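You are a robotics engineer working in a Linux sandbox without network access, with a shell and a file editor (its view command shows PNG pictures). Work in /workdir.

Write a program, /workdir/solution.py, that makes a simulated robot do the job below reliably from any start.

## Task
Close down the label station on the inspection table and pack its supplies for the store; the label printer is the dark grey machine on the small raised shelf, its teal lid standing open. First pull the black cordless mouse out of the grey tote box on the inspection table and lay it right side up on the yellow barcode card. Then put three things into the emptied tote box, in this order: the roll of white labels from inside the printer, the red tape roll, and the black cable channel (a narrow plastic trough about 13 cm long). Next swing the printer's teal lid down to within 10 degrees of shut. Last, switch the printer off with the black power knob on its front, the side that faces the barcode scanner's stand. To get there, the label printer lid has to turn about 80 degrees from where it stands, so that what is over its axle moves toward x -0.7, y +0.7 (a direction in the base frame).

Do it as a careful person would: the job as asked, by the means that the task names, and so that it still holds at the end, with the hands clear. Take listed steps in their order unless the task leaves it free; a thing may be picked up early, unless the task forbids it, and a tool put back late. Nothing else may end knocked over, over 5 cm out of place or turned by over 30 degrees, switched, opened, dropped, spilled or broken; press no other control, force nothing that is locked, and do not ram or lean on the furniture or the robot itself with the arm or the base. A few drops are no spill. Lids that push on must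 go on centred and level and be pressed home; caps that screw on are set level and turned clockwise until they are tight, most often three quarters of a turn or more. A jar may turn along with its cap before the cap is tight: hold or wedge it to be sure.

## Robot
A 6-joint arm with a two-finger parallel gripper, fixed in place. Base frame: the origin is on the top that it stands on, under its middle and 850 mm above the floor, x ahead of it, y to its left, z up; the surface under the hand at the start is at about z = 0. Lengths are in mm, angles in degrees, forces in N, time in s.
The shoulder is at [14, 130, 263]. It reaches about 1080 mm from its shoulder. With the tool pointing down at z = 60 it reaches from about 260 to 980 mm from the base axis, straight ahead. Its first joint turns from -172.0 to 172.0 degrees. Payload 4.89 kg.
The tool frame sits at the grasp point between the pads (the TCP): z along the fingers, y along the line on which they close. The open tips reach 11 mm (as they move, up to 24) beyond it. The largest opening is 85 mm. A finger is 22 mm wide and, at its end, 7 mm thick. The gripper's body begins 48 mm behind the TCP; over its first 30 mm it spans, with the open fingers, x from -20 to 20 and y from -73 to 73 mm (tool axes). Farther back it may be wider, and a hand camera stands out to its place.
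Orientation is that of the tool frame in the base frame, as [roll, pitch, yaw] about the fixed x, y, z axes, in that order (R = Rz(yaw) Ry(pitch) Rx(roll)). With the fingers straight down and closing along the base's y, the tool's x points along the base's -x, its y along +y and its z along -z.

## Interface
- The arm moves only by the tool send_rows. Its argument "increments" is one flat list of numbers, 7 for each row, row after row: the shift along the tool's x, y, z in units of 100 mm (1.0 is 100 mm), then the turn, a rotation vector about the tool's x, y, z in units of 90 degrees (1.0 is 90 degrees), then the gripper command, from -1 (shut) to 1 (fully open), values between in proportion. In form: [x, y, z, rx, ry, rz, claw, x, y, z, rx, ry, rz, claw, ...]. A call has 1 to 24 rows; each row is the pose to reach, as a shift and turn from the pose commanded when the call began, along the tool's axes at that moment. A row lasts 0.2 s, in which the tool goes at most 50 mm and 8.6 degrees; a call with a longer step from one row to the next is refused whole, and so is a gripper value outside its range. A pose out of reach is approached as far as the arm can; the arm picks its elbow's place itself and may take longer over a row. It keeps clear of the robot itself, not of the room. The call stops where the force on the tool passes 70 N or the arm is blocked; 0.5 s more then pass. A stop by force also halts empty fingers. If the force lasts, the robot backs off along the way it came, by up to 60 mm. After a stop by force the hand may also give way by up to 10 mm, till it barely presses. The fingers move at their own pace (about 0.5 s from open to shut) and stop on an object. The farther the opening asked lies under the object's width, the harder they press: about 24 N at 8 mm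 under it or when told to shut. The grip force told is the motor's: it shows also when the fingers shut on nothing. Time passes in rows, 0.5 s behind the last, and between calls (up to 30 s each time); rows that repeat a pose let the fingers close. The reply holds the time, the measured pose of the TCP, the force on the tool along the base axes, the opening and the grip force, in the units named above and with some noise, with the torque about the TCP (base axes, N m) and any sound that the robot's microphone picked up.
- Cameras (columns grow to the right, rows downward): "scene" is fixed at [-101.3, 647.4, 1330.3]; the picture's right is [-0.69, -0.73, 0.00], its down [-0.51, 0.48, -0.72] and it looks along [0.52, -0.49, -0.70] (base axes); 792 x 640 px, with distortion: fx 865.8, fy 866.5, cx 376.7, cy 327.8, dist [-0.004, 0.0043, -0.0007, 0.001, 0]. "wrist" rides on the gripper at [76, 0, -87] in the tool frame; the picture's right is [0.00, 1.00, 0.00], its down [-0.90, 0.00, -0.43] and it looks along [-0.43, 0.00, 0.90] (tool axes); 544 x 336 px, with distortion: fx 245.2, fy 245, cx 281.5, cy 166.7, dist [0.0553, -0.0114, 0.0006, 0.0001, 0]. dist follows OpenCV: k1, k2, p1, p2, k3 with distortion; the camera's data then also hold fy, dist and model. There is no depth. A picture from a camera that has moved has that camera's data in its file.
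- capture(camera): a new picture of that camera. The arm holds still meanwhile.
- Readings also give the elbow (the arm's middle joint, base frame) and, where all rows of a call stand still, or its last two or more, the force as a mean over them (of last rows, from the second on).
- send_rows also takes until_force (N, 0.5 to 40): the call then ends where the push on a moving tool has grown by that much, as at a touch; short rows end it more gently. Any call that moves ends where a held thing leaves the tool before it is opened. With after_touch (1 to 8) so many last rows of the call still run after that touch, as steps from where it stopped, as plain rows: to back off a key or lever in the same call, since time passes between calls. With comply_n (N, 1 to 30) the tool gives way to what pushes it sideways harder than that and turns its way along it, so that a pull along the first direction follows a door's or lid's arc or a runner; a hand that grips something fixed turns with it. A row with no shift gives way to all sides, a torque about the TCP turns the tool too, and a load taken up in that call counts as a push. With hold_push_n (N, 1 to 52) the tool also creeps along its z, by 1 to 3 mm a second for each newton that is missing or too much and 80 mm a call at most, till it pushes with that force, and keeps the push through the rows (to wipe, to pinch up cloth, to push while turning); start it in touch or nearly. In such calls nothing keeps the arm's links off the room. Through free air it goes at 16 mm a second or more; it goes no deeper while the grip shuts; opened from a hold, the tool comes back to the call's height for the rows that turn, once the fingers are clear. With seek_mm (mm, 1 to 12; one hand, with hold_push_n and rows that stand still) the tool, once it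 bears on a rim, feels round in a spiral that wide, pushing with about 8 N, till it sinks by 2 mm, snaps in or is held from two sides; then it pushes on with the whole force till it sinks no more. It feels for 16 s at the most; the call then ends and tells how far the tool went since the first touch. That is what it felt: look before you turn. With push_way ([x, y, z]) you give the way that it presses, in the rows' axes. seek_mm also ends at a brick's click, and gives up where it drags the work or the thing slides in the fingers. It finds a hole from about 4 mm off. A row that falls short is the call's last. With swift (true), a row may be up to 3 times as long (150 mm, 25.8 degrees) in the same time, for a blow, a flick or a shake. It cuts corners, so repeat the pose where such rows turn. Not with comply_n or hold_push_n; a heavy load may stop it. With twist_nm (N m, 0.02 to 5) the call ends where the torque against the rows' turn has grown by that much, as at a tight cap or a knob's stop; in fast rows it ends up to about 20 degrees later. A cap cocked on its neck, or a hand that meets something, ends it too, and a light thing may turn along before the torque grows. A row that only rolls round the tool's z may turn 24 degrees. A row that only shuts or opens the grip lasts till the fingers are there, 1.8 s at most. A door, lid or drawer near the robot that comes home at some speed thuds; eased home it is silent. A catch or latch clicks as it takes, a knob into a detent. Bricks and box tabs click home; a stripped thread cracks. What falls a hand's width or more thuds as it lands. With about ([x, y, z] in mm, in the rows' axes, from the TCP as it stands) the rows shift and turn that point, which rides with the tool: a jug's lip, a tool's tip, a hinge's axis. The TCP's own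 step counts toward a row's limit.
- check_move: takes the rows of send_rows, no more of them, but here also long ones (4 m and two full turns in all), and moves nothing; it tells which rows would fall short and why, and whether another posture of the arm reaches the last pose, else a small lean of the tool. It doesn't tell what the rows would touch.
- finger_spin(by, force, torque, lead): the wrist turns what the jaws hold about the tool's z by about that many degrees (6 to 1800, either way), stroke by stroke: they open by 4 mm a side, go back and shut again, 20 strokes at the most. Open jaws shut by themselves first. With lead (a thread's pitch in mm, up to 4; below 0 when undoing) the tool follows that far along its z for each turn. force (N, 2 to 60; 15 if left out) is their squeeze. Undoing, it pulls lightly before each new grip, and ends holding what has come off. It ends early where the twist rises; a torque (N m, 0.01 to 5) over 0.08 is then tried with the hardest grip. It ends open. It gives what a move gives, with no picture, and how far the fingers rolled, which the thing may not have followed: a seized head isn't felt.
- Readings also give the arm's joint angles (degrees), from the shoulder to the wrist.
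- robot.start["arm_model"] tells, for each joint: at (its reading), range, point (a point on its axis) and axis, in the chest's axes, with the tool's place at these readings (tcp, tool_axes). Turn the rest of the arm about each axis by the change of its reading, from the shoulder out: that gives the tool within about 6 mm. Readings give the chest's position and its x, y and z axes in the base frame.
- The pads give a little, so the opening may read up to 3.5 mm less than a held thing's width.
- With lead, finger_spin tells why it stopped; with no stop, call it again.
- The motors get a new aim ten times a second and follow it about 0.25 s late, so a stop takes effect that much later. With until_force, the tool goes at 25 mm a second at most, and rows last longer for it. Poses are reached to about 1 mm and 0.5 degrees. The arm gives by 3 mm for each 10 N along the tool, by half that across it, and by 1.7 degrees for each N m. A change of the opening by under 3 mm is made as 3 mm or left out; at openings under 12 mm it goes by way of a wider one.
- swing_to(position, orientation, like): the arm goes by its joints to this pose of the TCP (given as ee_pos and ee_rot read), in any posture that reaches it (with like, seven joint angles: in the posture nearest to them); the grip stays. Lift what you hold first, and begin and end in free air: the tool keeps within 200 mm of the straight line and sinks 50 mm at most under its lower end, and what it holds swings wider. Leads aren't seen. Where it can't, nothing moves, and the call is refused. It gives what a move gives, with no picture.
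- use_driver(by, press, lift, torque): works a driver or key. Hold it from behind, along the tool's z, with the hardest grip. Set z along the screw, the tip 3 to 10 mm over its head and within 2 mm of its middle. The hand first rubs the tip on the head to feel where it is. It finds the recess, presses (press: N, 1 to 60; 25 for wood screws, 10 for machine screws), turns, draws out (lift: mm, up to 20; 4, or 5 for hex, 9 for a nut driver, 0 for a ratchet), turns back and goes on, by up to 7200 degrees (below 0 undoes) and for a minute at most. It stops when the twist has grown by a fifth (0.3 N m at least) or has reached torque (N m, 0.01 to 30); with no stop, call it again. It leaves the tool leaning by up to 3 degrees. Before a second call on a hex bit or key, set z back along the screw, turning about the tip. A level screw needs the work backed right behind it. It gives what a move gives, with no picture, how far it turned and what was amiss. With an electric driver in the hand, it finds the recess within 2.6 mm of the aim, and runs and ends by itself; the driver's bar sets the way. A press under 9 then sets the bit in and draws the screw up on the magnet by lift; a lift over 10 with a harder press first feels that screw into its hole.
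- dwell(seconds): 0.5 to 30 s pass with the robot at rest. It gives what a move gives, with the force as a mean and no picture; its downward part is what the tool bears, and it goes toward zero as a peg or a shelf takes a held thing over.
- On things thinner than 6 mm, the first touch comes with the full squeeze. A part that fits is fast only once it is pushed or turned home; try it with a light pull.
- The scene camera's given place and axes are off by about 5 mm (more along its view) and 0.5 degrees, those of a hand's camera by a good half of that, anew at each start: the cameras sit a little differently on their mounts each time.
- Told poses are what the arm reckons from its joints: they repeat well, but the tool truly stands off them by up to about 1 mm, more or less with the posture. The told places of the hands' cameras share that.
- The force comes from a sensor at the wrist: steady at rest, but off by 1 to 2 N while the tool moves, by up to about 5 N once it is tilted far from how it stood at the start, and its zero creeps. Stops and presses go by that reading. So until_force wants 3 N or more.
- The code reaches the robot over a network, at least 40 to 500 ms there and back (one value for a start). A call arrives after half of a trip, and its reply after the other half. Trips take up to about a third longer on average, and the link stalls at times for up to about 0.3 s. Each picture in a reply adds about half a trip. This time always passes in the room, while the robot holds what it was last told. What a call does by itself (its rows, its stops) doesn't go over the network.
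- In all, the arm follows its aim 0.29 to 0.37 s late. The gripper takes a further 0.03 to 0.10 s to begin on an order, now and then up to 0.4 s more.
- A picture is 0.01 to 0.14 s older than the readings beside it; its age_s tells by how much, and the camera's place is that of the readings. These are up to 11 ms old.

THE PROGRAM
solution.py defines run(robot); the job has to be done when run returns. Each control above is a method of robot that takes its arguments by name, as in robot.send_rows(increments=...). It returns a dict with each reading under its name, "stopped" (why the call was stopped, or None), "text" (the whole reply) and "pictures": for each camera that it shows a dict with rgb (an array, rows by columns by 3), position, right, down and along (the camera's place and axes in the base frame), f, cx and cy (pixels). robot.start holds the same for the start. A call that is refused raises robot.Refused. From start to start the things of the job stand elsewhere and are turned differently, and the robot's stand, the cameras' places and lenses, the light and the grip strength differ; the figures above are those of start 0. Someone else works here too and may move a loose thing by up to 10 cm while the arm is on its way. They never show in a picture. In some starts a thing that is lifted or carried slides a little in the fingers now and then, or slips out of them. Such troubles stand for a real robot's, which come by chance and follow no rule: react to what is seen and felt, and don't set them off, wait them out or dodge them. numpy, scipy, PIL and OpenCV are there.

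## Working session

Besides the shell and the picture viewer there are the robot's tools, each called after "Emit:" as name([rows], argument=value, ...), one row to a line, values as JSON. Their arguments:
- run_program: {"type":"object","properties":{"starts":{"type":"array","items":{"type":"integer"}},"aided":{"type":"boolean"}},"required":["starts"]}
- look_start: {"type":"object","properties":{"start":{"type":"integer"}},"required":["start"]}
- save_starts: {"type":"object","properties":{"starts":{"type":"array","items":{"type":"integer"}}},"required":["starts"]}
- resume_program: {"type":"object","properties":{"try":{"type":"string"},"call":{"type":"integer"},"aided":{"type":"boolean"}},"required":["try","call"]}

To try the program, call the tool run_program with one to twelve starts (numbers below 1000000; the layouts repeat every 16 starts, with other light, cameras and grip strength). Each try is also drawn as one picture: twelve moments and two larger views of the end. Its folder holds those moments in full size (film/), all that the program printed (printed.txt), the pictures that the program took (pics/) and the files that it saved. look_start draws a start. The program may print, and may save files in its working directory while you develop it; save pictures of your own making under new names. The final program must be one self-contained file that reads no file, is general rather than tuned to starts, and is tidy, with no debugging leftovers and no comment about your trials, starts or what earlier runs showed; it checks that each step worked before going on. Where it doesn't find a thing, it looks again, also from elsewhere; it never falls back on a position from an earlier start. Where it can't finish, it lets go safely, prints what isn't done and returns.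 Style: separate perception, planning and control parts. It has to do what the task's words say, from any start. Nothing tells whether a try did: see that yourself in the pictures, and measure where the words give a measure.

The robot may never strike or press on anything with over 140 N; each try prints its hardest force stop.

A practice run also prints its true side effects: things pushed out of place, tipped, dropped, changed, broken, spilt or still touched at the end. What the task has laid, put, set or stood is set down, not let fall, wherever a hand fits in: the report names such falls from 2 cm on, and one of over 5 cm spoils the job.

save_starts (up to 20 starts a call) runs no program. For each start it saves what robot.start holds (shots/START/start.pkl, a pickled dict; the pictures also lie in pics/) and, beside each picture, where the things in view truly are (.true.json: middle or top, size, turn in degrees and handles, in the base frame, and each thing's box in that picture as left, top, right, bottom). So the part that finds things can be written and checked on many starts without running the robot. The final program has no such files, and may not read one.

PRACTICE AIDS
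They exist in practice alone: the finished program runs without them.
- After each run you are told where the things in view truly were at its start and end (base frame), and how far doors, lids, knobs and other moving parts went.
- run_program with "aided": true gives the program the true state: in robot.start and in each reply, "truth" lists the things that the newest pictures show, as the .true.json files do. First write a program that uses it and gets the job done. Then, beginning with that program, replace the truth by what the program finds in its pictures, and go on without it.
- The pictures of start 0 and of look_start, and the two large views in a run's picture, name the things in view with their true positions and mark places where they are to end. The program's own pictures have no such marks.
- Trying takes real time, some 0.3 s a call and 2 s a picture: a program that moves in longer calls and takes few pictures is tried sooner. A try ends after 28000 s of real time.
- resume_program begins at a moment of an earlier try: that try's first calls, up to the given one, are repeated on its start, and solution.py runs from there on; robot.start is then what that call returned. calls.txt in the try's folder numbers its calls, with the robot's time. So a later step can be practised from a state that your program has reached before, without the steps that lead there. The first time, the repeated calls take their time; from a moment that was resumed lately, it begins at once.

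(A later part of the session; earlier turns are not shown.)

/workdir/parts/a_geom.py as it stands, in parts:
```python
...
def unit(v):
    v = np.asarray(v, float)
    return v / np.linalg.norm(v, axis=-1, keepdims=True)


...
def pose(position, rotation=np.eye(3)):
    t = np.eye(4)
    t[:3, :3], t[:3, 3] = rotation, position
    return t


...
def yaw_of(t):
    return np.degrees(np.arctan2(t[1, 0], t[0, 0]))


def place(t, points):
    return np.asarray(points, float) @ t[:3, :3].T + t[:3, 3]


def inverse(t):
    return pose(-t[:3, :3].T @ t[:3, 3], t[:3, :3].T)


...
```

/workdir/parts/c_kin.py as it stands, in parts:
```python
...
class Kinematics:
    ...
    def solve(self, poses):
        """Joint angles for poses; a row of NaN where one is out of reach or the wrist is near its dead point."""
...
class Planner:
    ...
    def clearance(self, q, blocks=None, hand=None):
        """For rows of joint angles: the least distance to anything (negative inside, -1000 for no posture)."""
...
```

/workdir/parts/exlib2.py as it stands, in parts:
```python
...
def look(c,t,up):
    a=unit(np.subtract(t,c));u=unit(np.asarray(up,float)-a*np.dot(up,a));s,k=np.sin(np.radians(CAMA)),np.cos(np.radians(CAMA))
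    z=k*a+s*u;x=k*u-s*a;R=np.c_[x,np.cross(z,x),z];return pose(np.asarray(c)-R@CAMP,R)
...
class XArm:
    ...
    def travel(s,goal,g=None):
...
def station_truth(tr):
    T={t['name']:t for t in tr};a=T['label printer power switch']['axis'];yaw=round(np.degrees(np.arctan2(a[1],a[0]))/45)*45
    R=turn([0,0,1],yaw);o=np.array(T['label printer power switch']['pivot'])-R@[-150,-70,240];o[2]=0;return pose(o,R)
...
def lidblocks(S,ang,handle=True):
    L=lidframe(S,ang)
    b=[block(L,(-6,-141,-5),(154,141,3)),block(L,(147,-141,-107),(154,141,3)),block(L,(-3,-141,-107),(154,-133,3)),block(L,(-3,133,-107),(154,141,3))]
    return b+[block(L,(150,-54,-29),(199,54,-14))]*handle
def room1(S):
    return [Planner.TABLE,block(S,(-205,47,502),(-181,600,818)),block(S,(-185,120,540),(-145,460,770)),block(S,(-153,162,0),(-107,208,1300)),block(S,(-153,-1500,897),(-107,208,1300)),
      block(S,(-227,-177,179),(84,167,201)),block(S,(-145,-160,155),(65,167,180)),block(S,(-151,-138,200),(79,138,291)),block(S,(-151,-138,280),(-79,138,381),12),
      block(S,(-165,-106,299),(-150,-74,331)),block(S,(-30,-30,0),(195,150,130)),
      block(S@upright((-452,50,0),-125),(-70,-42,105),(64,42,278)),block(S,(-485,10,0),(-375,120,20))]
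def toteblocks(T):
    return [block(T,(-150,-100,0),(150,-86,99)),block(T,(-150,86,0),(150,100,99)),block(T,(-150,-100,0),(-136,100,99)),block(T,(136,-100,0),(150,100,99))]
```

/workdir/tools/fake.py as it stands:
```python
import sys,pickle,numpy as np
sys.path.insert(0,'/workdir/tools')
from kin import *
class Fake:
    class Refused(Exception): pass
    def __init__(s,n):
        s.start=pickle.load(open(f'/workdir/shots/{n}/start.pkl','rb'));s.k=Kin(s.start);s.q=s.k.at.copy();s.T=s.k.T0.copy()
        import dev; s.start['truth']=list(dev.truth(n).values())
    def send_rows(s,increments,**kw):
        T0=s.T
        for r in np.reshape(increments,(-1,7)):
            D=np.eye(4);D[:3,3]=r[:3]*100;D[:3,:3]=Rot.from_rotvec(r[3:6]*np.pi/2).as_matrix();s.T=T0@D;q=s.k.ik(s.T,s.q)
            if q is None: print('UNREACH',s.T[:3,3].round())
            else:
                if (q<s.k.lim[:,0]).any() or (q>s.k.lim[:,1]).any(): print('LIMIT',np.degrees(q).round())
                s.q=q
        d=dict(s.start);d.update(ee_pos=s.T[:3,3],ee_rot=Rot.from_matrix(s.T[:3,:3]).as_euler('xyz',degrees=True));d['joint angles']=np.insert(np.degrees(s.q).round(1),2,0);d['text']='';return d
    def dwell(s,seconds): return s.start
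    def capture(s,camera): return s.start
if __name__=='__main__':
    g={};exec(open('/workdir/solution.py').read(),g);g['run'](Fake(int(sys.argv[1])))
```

View /workdir/view/a.png

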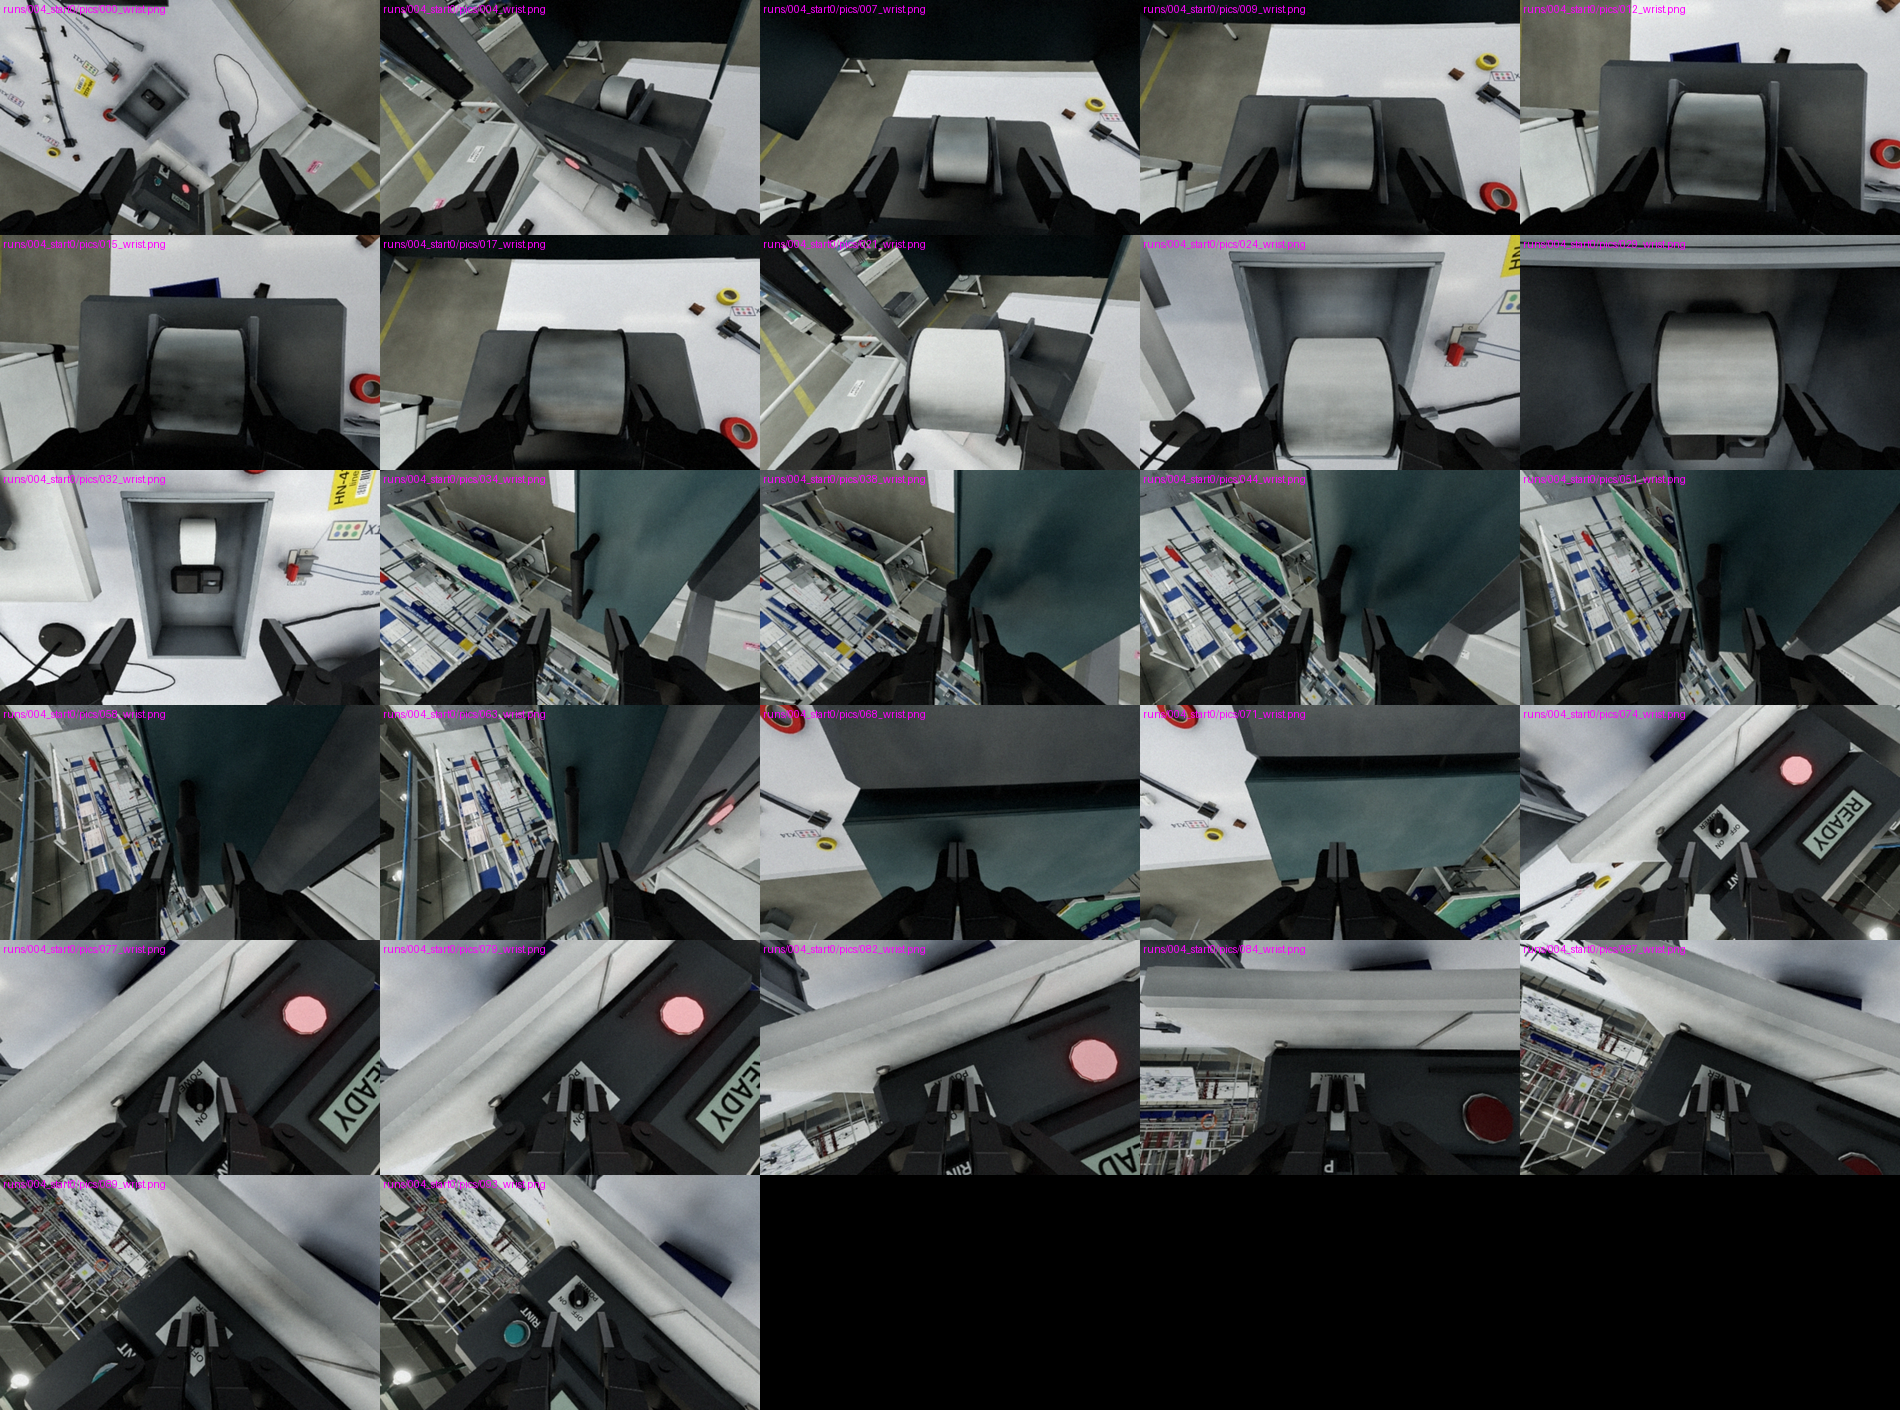

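```bash
cd /workdir; cat > parts/ex3.py <<'E'
def run(robot):
    S=station_truth(robot.start['truth']);a=XArm(robot);T=S@pose((-260,-285,0))
    a.pl.blocks=room1(S)+toteblocks(T)+lidblocks(S,85);known={t['name']:t for t in robot.start['truth']}
    def see(c,t):
        d=unit(np.subtract(t,c));best=None
        u0=unit(np.cross(d,[0.01,1,0]));u1=np.cross(d,u0)
        for k in range(0,360,15):
            T=S@look(c,t,np.cos(np.radians(k))*u0+np.sin(np.radians(k))*u1);q=a.kin.solve(T)
            sc=min(a.pl.clearance(q)[0],40)-abs(np.nan_to_num(q[0,5]))/20
            if best is None or sc>best[0]: best=(sc,T)
        print('see',c,t,round(best[0]))
        if best[0]>8 and a.travel(best[1]):
            r=robot.capture(camera='wrist');known.update({t['name']:t for t in r['truth']})
    see((-400,-250,470),(-150,-10,280));see((-350,-90,420),(-150,-10,280));see((-260,-330,380),(-260,-285,0));see((-100,-450,470),(-80,-450,0));see((-50,-430,520),(30,-140,450));see((100,-330,450),(170,-200,0))
    for n in('cable channel','tape roll','route card'):
        if n in known:
            p=place(inverse(S),known[n]['centre']);print(n,p.round(),known[n]['yaw']-yaw_of(S))
            see(p+[0,-60,240],p);see(p+[20,-110,150],p)
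    see((-230,-560,170),(-250,-480,0))
E
cat parts/a_geom.py parts/c_kin.py parts/exlib2.py parts/ex3.py | sed 's/^            print(. t.,s.last.*$//' > solution.py; python3 tools/fake.py 11 | grep -v '^goal' | tail -12
```

```text
see (-50, -430, 520) (30, -140, 450) 38
see (100, -330, 450) (170, -200, 0) 40
cable channel [ 197. -267.   12.] -106.0
see [ 197. -327.  252.] [ 197. -267.   12.] 40
see [ 217. -377.  162.] [ 197. -267.   12.] 38
tape roll [-158. -472.   10.] 4.0
see [-158. -532.  250.] [-158. -472.   10.] 40
see [-138. -582.  160.] [-158. -472.   10.] 37
route card [-218. -554.    0.] -9.0
see [-218. -614.  240.] [-218. -554.    0.] 40
see [-198. -664.  150.] [-218. -554.    0.] 36
see (-230, -560, 170) (-250, -480, 0) 39
```

Emit:
run_program(starts=[16,27,29,22], aided=true)

```text
start 16: the program ran to its end; ended at 54 s after 27 calls; force stops 0; side effects: none; picture: runs/005_start16/film.png
truly, at the start (base frame, mm): cordless mouse middle [516.0, 21.0, 21.0], turned 135.0 degrees; route card middle [456.0, -289.0, 0.0], turned -36.0 degrees; label roll middle [902.0, 39.0, 324.0], turned -135.0 degrees; order 4107 tote box top [516.0, 21.0, 4.0], turned 135.0 degrees; tape roll middle [600.0, -198.0, 10.0], turned 146.0 degrees; label printer lid middle [927.0, 13.0, 493.0], turned to 85.0 degrees (shut 0.0, open 85.0); label printer power switch middle [738.0, 104.0, 240.0], turned to 90.0 degrees (shut 0.0, open 90.0)
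truly, at the end (base frame, mm): cordless mouse middle [516.0, 21.0, 21.0], turned 135.0 degrees; route card middle [456.0, -289.0, 0.0], turned -36.0 degrees; label roll middle [902.0, 39.0, 324.0], turned -135.0 degrees; order 4107 tote box top [516.0, 21.0, 4.0], turned 135.0 degrees; tape roll middle [600.0, -198.0, 10.0], turned 146.0 degrees; label printer lid middle [927.0, 13.0, 493.0], turned to 85.0 degrees (shut 0.0, open 85.0); label printer power switch middle [738.0, 104.0, 240.0], turned to 90.0 degrees (shut 0.0, open 90.0); grey holder clamp middle [409.0, -123.0, 41.0], turned to 0.0 degrees (shut 0.0, open 90.0); harness branch middle [183.0, -203.0, 6.0]; harness connector middle [284.0, -16.0, 11.0], turned 62.0 degrees; harness clip middle [233.0, -304.0, 9.0], turned 178.0 degrees; harness breakout middle [332.0, -403.0, 14.0], turned 170.0 degrees; tote box middle [516.0, 21.0, 50.0], turned 135.0 degrees; harness branch middle [205.0, -396.0, 8.0]; harness branch middle [544.0, -433.0, 9.0]; harness breakout middle [78.0, -389.0, 14.0], turned 177.0 degrees
truly, parts that move: label printer lid turns from 0 (shut) to 85 (open) degrees: 85 at the start, 85 to 85 on the way, 85 at the end; label printer power switch turns from 0 (shut) to 90 (open) degrees: 90 at the start, 90 to 90 on the way, 90 at the end; label printer print button slides from 0 (shut) to 5 (open) mm: -0 at the start, -0 to -0 on the way, -0 at the end; grey holder clamp turns from 0 (shut) to 90 (open) degrees: 0 at the start, 0 to 0 on the way, 0 at the end
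see (-400, -250, 470) (-150, -10, 280) 40
goal q [  4. -14. 118. 140.  95.  -0.] clear [19. 41.]
see (-350, -90, 420) (-150, -10, 280) 40
goal q [ 19.  20.  90. 127. 130.  -1.] clear [41. 76.]
see (-260, -330, 380) (-260, -285, 0) 40
goal q [-24.   9. 103.  90.  81.   3.] clear [ 76. 104.]
see (-100, -450, 470) (-80, -450, 0) 40
goal q [-41.  17.  79.  74.  88.   4.] clear [104. 121.]
see (-50, -430, 520) (30, -140, 450) 37
goal q [-52.  21.  72.  42.  22. -52.] clear [121. 120.]
see (100, -330, 450) (170, -200, 0) 40
goal q [-36.  52.  27.  64.  73.   3.] clear [120. 117.]
cable channel [ 138. -123.   12.] -13.999999999999993
see [ 137.79245994 -183.03300859  252.        ] [ 137.79245994 -123.03300859   12.        ] 38
goal q [-31.  69.  27.  80.  59.  37.] clear [117.  53.]
see [ 157.79245994 -233.03300859  162.        ] [ 137.79245994 -123.03300859   12.        ] 35
goal q [-39.  65.  66. 122.  28.  79.] clear [53. 39.]
tape roll [ 356. -470.   10.] 180.0
see [ 355.58134855 -529.51533137  250.        ] [ 355.58134855 -469.51533137   10.        ] 35
goal q [-58.  69.  34. 101.  51.  93.] clear [ 39. 117.]
see [ 375.58134855 -579.51533137  160.        ] [ 355.58134855 -469.51533137   10.        ] 34
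goal q [ -49.   73.   27.  104.   77. -118.] clear [117.  68.]
route card [ -84. -547.    0.] 9.000000000000007
see [ -83.53196257 -606.58997052  240.        ] [ -83.53196257 -546.58997052    0.        ] 40
goal q [-65.  29. 101.  99.  74.   3.] clear [ 68. 105.]
see [ -63.53196257 -656.58997052  150.        ] [ -83.53196257 -546.58997052    0.        ] 36
goal q [-58.  32. 106. 115.  82. -77.] clear [105.  44.]
see (-230, -560, 170) (-250, -480, 0) 39
goal q [-80.  24. 138. 119.  59.  29.] clear [44. 42.]

start 27: the program ran to its end; ended at 55 s after 26 calls; force stops 0; side effects: none; picture: runs/005_start27/film.png
truly, at the start (base frame, mm): cordless mouse middle [300.0, 380.0, 21.0], turned 180.0 degrees; route card middle [342.0, 111.0, 0.0], turned -9.0 degrees; label roll middle [560.0, 665.0, 324.0], turned -90.0 degrees; order 4107 tote box top [300.0, 380.0, 4.0], turned 180.0 degrees; tape roll middle [402.0, 193.0, 10.0], turned 4.0 degrees; cable channel middle [757.0, 398.0, 12.0], turned -106.0 degrees; label printer lid middle [597.0, 665.0, 493.0], turned to 85.0 degrees (shut 0.0, open 85.0); label printer power switch middle [398.0, 595.0, 240.0], turned to 90.0 degrees (shut 0.0, open 90.0)
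truly, at the end (base frame, mm): cordless mouse middle [300.0, 380.0, 21.0], turned 180.0 degrees; route card middle [342.0, 111.0, 0.0], turned -9.0 degrees; label roll middle [560.0, 665.0, 324.0], turned -90.0 degrees; order 4107 tote box top [300.0, 380.0, 4.0], turned 180.0 degrees; tape roll middle [402.0, 193.0, 10.0], turned 4.0 degrees; cable channel middle [689.0, 381.0, 12.0], turned -107.0 degrees; label printer lid middle [597.0, 665.0, 493.0], turned to 85.0 degrees (shut 0.0, open 85.0); label printer power switch middle [398.0, 595.0, 240.0], turned to 90.0 degrees (shut 0.0, open 90.0); grey holder clamp middle [326.0, 202.0, 41.0], turned to 0.0 degrees (shut 0.0, open 90.0); harness branch middle [223.0, -15.0, 6.0]; harness connector middle [162.0, 190.0, 11.0], turned 107.0 degrees; tote box middle [300.0, 380.0, 50.0], turned 180.0 degrees; harness branch middle [375.0, -135.0, 8.0]; harness branch middle [641.0, 78.0, 9.0]; harness branch middle [147.0, -225.0, 6.0]; connector housing middle [750.0, 80.0, 11.0], turned -178.0 degrees
truly, parts that move: label printer lid turns from 0 (shut) to 85 (open) degrees: 85 at the start, 85 to 85 on the way, 85 at the end; label printer power switch turns from 0 (shut) to 90 (open) degrees: 90 at the start, 90 to 90 on the way, 90 at the end; label printer print button slides from 0 (shut) to 5 (open) mm: -0 at the start, -0 to -0 on the way, -0 at the end; grey holder clamp turns from 0 (shut) to 90 (open) degrees: 0 at the start, 0 to 0 on the way, 0 at the end; blue holder clamp turns from 0 (shut) to 90 (open) degrees: 0 at the start, 0 to 0 on the way, 0 at the end
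see (-400, -250, 470) (-150, -10, 280) 38
goal q [ 77.   0. 116. 148. 135. -32.] clear [30. 54.]
see (-350, -90, 420) (-150, -10, 280) 40
goal q [ 74.  26.  83. 118. 138.  -2.] clear [54. 68.]
see (-260, -330, 380) (-260, -285, 0) 40
goal q [ 33.   8. 105.  91.  83.   1.] clear [ 68. 104.]
see (-100, -450, 470) (-80, -450, 0) 40
goal q [12. 12. 87. 75. 92. -2.] clear [104. 132.]
see (-50, -430, 520) (30, -140, 450) 38
goal q [ -2.   9.  87.  65.  24. -45.] clear [132. 121.]
see (100, -330, 450) (170, -200, 0) 40
goal q [16. 43. 43. 72. 78. -4.] clear [121. 100.]
cable channel [ 197. -267.   12.] -106.0
see [ 197. -327.  252.] [ 197. -267.   12.] 40
goal q [12. 68. 25. 70. 72.  5.] clear [100. 119.]
see [ 217. -377.  162.] [ 197. -267.   12.] 38
goal q [ 10.  74.  25.  71.  64. -32.] clear [119.  40.]
tape roll [ 356. -470.   10.] 180.0
see [ 356. -530.  250.] [ 356. -470.   10.] 37
goal q [-10.  69.  31.  84.  53.  60.] clear [ 40. 118.]
see [ 376. -580.  160.] [ 356. -470.   10.] 36
goal q [ -0.  75.  21.  87.  80. -90.] clear [118.  70.]
route card [-218. -554.    0.] -9.0
see [-218. -614.  240.] [-218. -554.    0.] 40
goal q [-26.   6. 135. 109.  77.  -2.] clear [70. 93.]
see [-198. -664.  150.] [-218. -554.    0.] 36
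goal q [-15.  12. 139. 128.  82. -79.] clear [93. 44.]
see (-230, -560, 170) (-250, -480, 0) 39
goal q [-36.  20. 150. 127.  60.  29.] clear [44. 42.]

start 29: the program ran to its end; ended at 53 s after 28 calls; force stops 0; side effects: none; picture: runs/005_start29/film.png
truly, at the start (base frame, mm): cordless mouse middle [445.0, -50.0, 21.0], turned 135.0 degrees; route card middle [565.0, -407.0, 0.0], turned 105.0 degrees; label roll middle [831.0, -32.0, 324.0], turned -135.0 degrees; order 4107 tote box top [445.0, -50.0, 4.0], turned 135.0 degrees; tape roll middle [680.0, -162.0, 10.0], turned -59.0 degrees; cable channel middle [856.0, -250.0, 12.0], turned -169.0 degrees; label printer lid middle [856.0, -57.0, 493.0], turned to 85.0 degrees (shut 0.0, open 85.0); label printer power switch middle [667.0, 33.0, 240.0], turned to 90.0 degrees (shut 0.0, open 90.0)
truly, at the end (base frame, mm): cordless mouse middle [445.0, -50.0, 21.0], turned 135.0 degrees; route card middle [565.0, -407.0, 0.0], turned 105.0 degrees; order 4107 tote box top [445.0, -50.0, 4.0], turned 135.0 degrees; tape roll middle [680.0, -162.0, 10.0], turned -59.0 degrees; cable channel middle [856.0, -250.0, 12.0], turned -169.0 degrees; label printer lid middle [856.0, -57.0, 493.0], turned to 85.0 degrees (shut 0.0, open 85.0); label printer power switch middle [667.0, 33.0, 240.0], turned to 90.0 degrees (shut 0.0, open 90.0); grey holder clamp middle [338.0, -194.0, 41.0], turned to 0.0 degrees (shut 0.0, open 90.0); harness connector middle [214.0, -86.0, 11.0], turned 62.0 degrees; tote box middle [445.0, -50.0, 50.0], turned 135.0 degrees; harness branch middle [112.0, -274.0, 6.0]; harness branch middle [473.0, -504.0, 9.0]; connector housing middle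 [552.0, -580.0, 11.0], turned 137.0 degrees
truly, parts that move: label printer lid turns from 0 (shut) to 85 (open) degrees: 85 at the start, 85 to 85 on the way, 85 at the end; label printer power switch turns from 0 (shut) to 90 (open) degrees: 90 at the start, 90 to 90 on the way, 90 at the end; label printer print button slides from 0 (shut) to 5 (open) mm: -0 at the start, -0 to -0 on the way, -0 at the end; grey holder clamp turns from 0 (shut) to 90 (open) degrees: 0 at the start, 0 to 0 on the way, 0 at the end
see (-400, -250, 470) (-150, -10, 280) 40
goal q [-25. -34. 130. 128.  65.   2.] clear [27. 94.]
see (-350, -90, 420) (-150, -10, 280) 40
goal q [ 11.   6. 107. 135. 120.   3.] clear [94. 71.]
see (-260, -330, 380) (-260, -285, 0) 40
goal q [-39.   1. 113.  89.  81.   3.] clear [71. 77.]
see (-100, -450, 470) (-80, -450, 0) 40
goal q [-51.  15.  83.  75.  92.  -5.] clear [77. 94.]
see (-50, -430, 520) (30, -140, 450) 37
goal q [-64.  29.  77.  -9.  20. -57.] clear [ 94. 116.]
see (100, -330, 450) (170, -200, 0) 40
goal q [-43.  46.  38.  67.  75.  -4.] clear [116. 117.]
cable channel [ 172. -136.   12.] -124.0
see [ 172.44069222 -196.46803743  252.        ] [ 172.44069222 -136.46803743   12.        ] 39
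goal q [-38.  68.  28.  75.  62.  29.] clear [117.  88.]
see [ 192.44069222 -246.46803743  162.        ] [ 172.44069222 -136.46803743   12.        ] 37
goal q [-34.  74.  23.  79.  73. -54.] clear [88. 56.]
tape roll [ 357. -470.   10.] 180.0
see [ 356.99556211 -529.51533137  250.        ] [ 356.99556211 -469.51533137   10.        ] 36
goal q [-64.  72.  26.  92.  51.  85.] clear [ 56. 117.]
see [ 376.99556211 -579.51533137  160.        ] [ 356.99556211 -469.51533137   10.        ] 34
goal q [ -55.   72.   29.  103.   76. -124.] clear [117.  68.]
route card [  78. -453.    0.] 150.0
see [  77.68838354 -513.2518754   240.        ] [  77.68838354 -453.2518754     0.        ] 40
goal q [-59.  49.  65.  84.  77.  -5.] clear [ 68. 106.]
see [  97.68838354 -563.2518754   150.        ] [  77.68838354 -453.2518754     0.        ] 36
goal q [-56.  49.  74. 100.  81. -75.] clear [106.  44.]
see (-230, -560, 170) (-250, -480, 0) 37
goal q [-64.  21. 126. 116.  89. -53.] clear [44. 41.]

start 22: the program ran to its end; ended at 52 s after 27 calls; force stops 0; side effects: none; picture: runs/005_start22/film.png
truly, at the start (base frame, mm): cordless mouse middle [445.0, -50.0, 21.0], turned 135.0 degrees; route card middle [358.0, -287.0, 0.0], turned -136.0 degrees; label roll middle [831.0, -32.0, 324.0], turned -135.0 degrees; order 4107 tote box top [445.0, -50.0, 4.0], turned 135.0 degrees; tape roll middle [676.0, -171.0, 10.0], turned -159.0 degrees; cable channel middle [902.0, -353.0, 12.0], turned 152.0 degrees; label printer lid middle [856.0, -57.0, 493.0], turned to 85.0 degrees (shut 0.0, open 85.0); label printer power switch middle [667.0, 33.0, 240.0], turned to 90.0 degrees (shut 0.0, open 90.0)
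truly, at the end (base frame, mm): cordless mouse middle [445.0, -50.0, 21.0], turned 135.0 degrees; route card middle [358.0, -287.0, 0.0], turned -136.0 degrees; label roll middle [831.0, -32.0, 324.0], turned -135.0 degrees; order 4107 tote box top [445.0, -50.0, 4.0], turned 135.0 degrees; tape roll middle [676.0, -171.0, 10.0], turned -159.0 degrees; cable channel middle [902.0, -353.0, 12.0], turned 152.0 degrees; label printer lid middle [856.0, -57.0, 493.0], turned to 85.0 degrees (shut 0.0, open 85.0); label printer power switch middle [667.0, 33.0, 240.0], turned to 90.0 degrees (shut 0.0, open 90.0); grey holder clamp middle [338.0, -194.0, 41.0], turned to 0.0 degrees (shut 0.0, open 90.0); harness connector middle [214.0, -86.0, 11.0], turned 62.0 degrees; tote box middle [445.0, -50.0, 50.0], turned 135.0 degrees; harness branch middle [112.0, -274.0, 6.0]; harness breakout middle [262.0, -474.0, 14.0], turned 170.0 degrees; harness branch middle [134.0, -467.0, 8.0]; harness branch middle [473.0, -504.0, 9.0]; harness breakout middle [7.0, -460.0, 14.0], turned 177.0 degrees
truly, parts that move: label printer lid turns from 0 (shut) to 85 (open) degrees: 85 at the start, 85 to 85 on the way, 85 at the end; label printer power switch turns from 0 (shut) to 90 (open) degrees: 90 at the start, 90 to 90 on the way, 90 at the end; label printer print button slides from 0 (shut) to 5 (open) mm: -0 at the start, -0 to -0 on the way, -0 at the end; grey holder clamp turns from 0 (shut) to 90 (open) degrees: 0 at the start, 0 to 0 on the way, 0 at the end; blue holder clamp turns from 0 (shut) to 90 (open) degrees: 0 at the start, 0 to 0 on the way, 0 at the end
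see (-400, -250, 470) (-150, -10, 280) 40
goal q [-25. -34. 130. 127.  65.   2.] clear [26. 93.]
see (-350, -90, 420) (-150, -10, 280) 40
goal q [ 11.   6. 107. 135. 120.   3.] clear [93. 71.]
see (-260, -330, 380) (-260, -285, 0) 40
goal q [-39.   1. 113.  89.  81.   3.] clear [71. 77.]
see (-100, -450, 470) (-80, -450, 0) 40
goal q [-51.  14.  83.  75.  92.  -5.] clear [77. 94.]
see (-50, -430, 520) (30, -140, 450) 37
goal q [-64.  29.  77.  -9.  20. -57.] clear [ 94. 116.]
see (100, -330, 450) (170, -200, 0) 40
goal q [-43.  46.  38.  67.  75.  -4.] clear [116. 117.]
cable channel [ 278. -177.   12.] 197.0
see [ 277.79960262 -236.77312396  252.        ] [ 277.79960262 -176.77312396   12.        ] 36
goal q [-45.  69.  33.  94.  51.  72.] clear [117. 120.]
see [ 297.79960262 -286.77312396  162.        ] [ 277.79960262 -176.77312396   12.        ] 36
goal q [-49.  84.  21.  78.  31.  59.] clear [120.  39.]
tape roll [ 357. -470.   10.] 180.0
see [ 356.99556211 -529.51533137  250.        ] [ 356.99556211 -469.51533137   10.        ] 36
goal q [-64.  72.  26.  92.  51.  85.] clear [ 39. 117.]
see [ 376.99556211 -579.51533137  160.        ] [ 356.99556211 -469.51533137   10.        ] 34
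goal q [ -55.   72.   29.  103.   76. -124.] clear [117.  68.]
route card [-154. -515.    0.] -91.0
see [-153.53553391 -574.77016537  240.        ] [-153.53553391 -514.77016537    0.        ] 40
goal q [-74.  23. 111. 101.  79.  -5.] clear [68. 71.]
see [-133.53553391 -624.77016537  150.        ] [-153.53553391 -514.77016537    0.        ] 36
goal q [-67.  25. 118. 119.  85. -86.] clear [71. 44.]
see (-230, -560, 170) (-250, -480, 0) 37
goal q [-64.  21. 126. 116.  89. -53.] clear [44. 41.]
```

```bash
cd /workdir; ls -la . parts tools runs view | head -120; wc -l parts/* tools/*
```

```text
.:
total 56
drwxr-xr-x  9 agent agent  4096 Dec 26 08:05 .
drwxr-xr-x 22 root  root   4096 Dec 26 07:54 ..
drwxr-xr-x  2 agent agent  4096 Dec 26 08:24 parts
drwxr-xr-x  2 agent agent  4096 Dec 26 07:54 pics
drwxr-xr-x  9 agent agent  4096 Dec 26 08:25 runs
drwxr-xr-x 18 agent agent  4096 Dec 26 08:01 shots
-rw-r--r--  1 agent agent 18880 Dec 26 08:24 solution.py
drwxr-xr-x  3 agent agent  4096 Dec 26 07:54 start0
drwxr-xr-x  2 agent agent  4096 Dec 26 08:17 tools
drwxr-xr-x  2 agent agent  4096 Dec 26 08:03 view

parts:
total 44
drwxr-xr-x 2 agent agent  4096 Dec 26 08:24 .
drwxr-xr-x 9 agent agent  4096 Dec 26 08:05 ..
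-rw-r--r-- 1 agent agent  2453 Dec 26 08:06 a_geom.py
-rw-r--r-- 1 agent agent 11525 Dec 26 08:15 c_kin.py
-rw-r--r-- 1 agent agent  1473 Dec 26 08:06 ex1.py
-rw-r--r-- 1 agent agent  3301 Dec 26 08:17 ex2.py
-rw-r--r-- 1 agent agent  1233 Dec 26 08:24 ex3.py
-rw-r--r-- 1 agent agent  3946 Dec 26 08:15 exlib2.py
-rw-r--r-- 1 agent agent  2549 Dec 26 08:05 explore_lib.py

runs:
total 36
drwxr-xr-x 9 agent agent 4096 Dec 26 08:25 .
drwxr-xr-x 9 agent agent 4096 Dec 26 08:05 ..
drwxr-xr-x 3 agent agent 4096 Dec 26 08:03 002_start2
drwxr-xr-x 4 agent agent 4096 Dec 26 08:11 003_start1
drwxr-xr-x 4 agent agent 4096 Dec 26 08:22 004_start0
drwxr-xr-x 4 agent agent 4096 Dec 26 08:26 005_start16
drwxr-xr-x 4 agent agent 4096 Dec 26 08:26 005_start22
drwxr-xr-x 4 agent agent 4096 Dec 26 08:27 005_start27
drwxr-xr-x 4 agent agent 4096 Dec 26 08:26 005_start29

tools:
total 28
drwxr-xr-x 2 agent agent 4096 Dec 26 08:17 .
drwxr-xr-x 9 agent agent 4096 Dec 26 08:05 ..
-rw-r--r-- 1 agent agent 4937 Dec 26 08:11 dev.py
-rw-r--r-- 1 agent agent 1163 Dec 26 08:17 fake.py
-rw-r--r-- 1 agent agent 1212 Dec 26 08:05 kin.py
-rw-r--r-- 1 agent agent  641 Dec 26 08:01 mont.py

view:
total 18176
drwxr-xr-x 2 agent agent    4096 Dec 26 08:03 .
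drwxr-xr-x 9 agent agent    4096 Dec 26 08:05 ..
-rw-r--r-- 1 agent agent 3939609 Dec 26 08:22 a.png
-rw-r--r-- 1 agent agent 2625172 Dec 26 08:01 sc0.png
-rw-r--r-- 1 agent agent 2754182 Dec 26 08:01 sc1.png
-rw-r--r-- 1 agent agent 2604229 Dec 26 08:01 sc2.png
-rw-r--r-- 1 agent agent 2762505 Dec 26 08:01 sc3.png
-rw-r--r-- 1 agent agent 3911482 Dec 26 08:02 wr0.png
   87 parts/a_geom.py
  226 parts/c_kin.py
   30 parts/ex1.py
   40 parts/ex2.py
   19 parts/ex3.py
   58 parts/exlib2.py
   43 parts/explore_lib.py
   78 tools/dev.py
   21 tools/fake.py
   20 tools/kin.py
   15 tools/mont.py
  637 total
```

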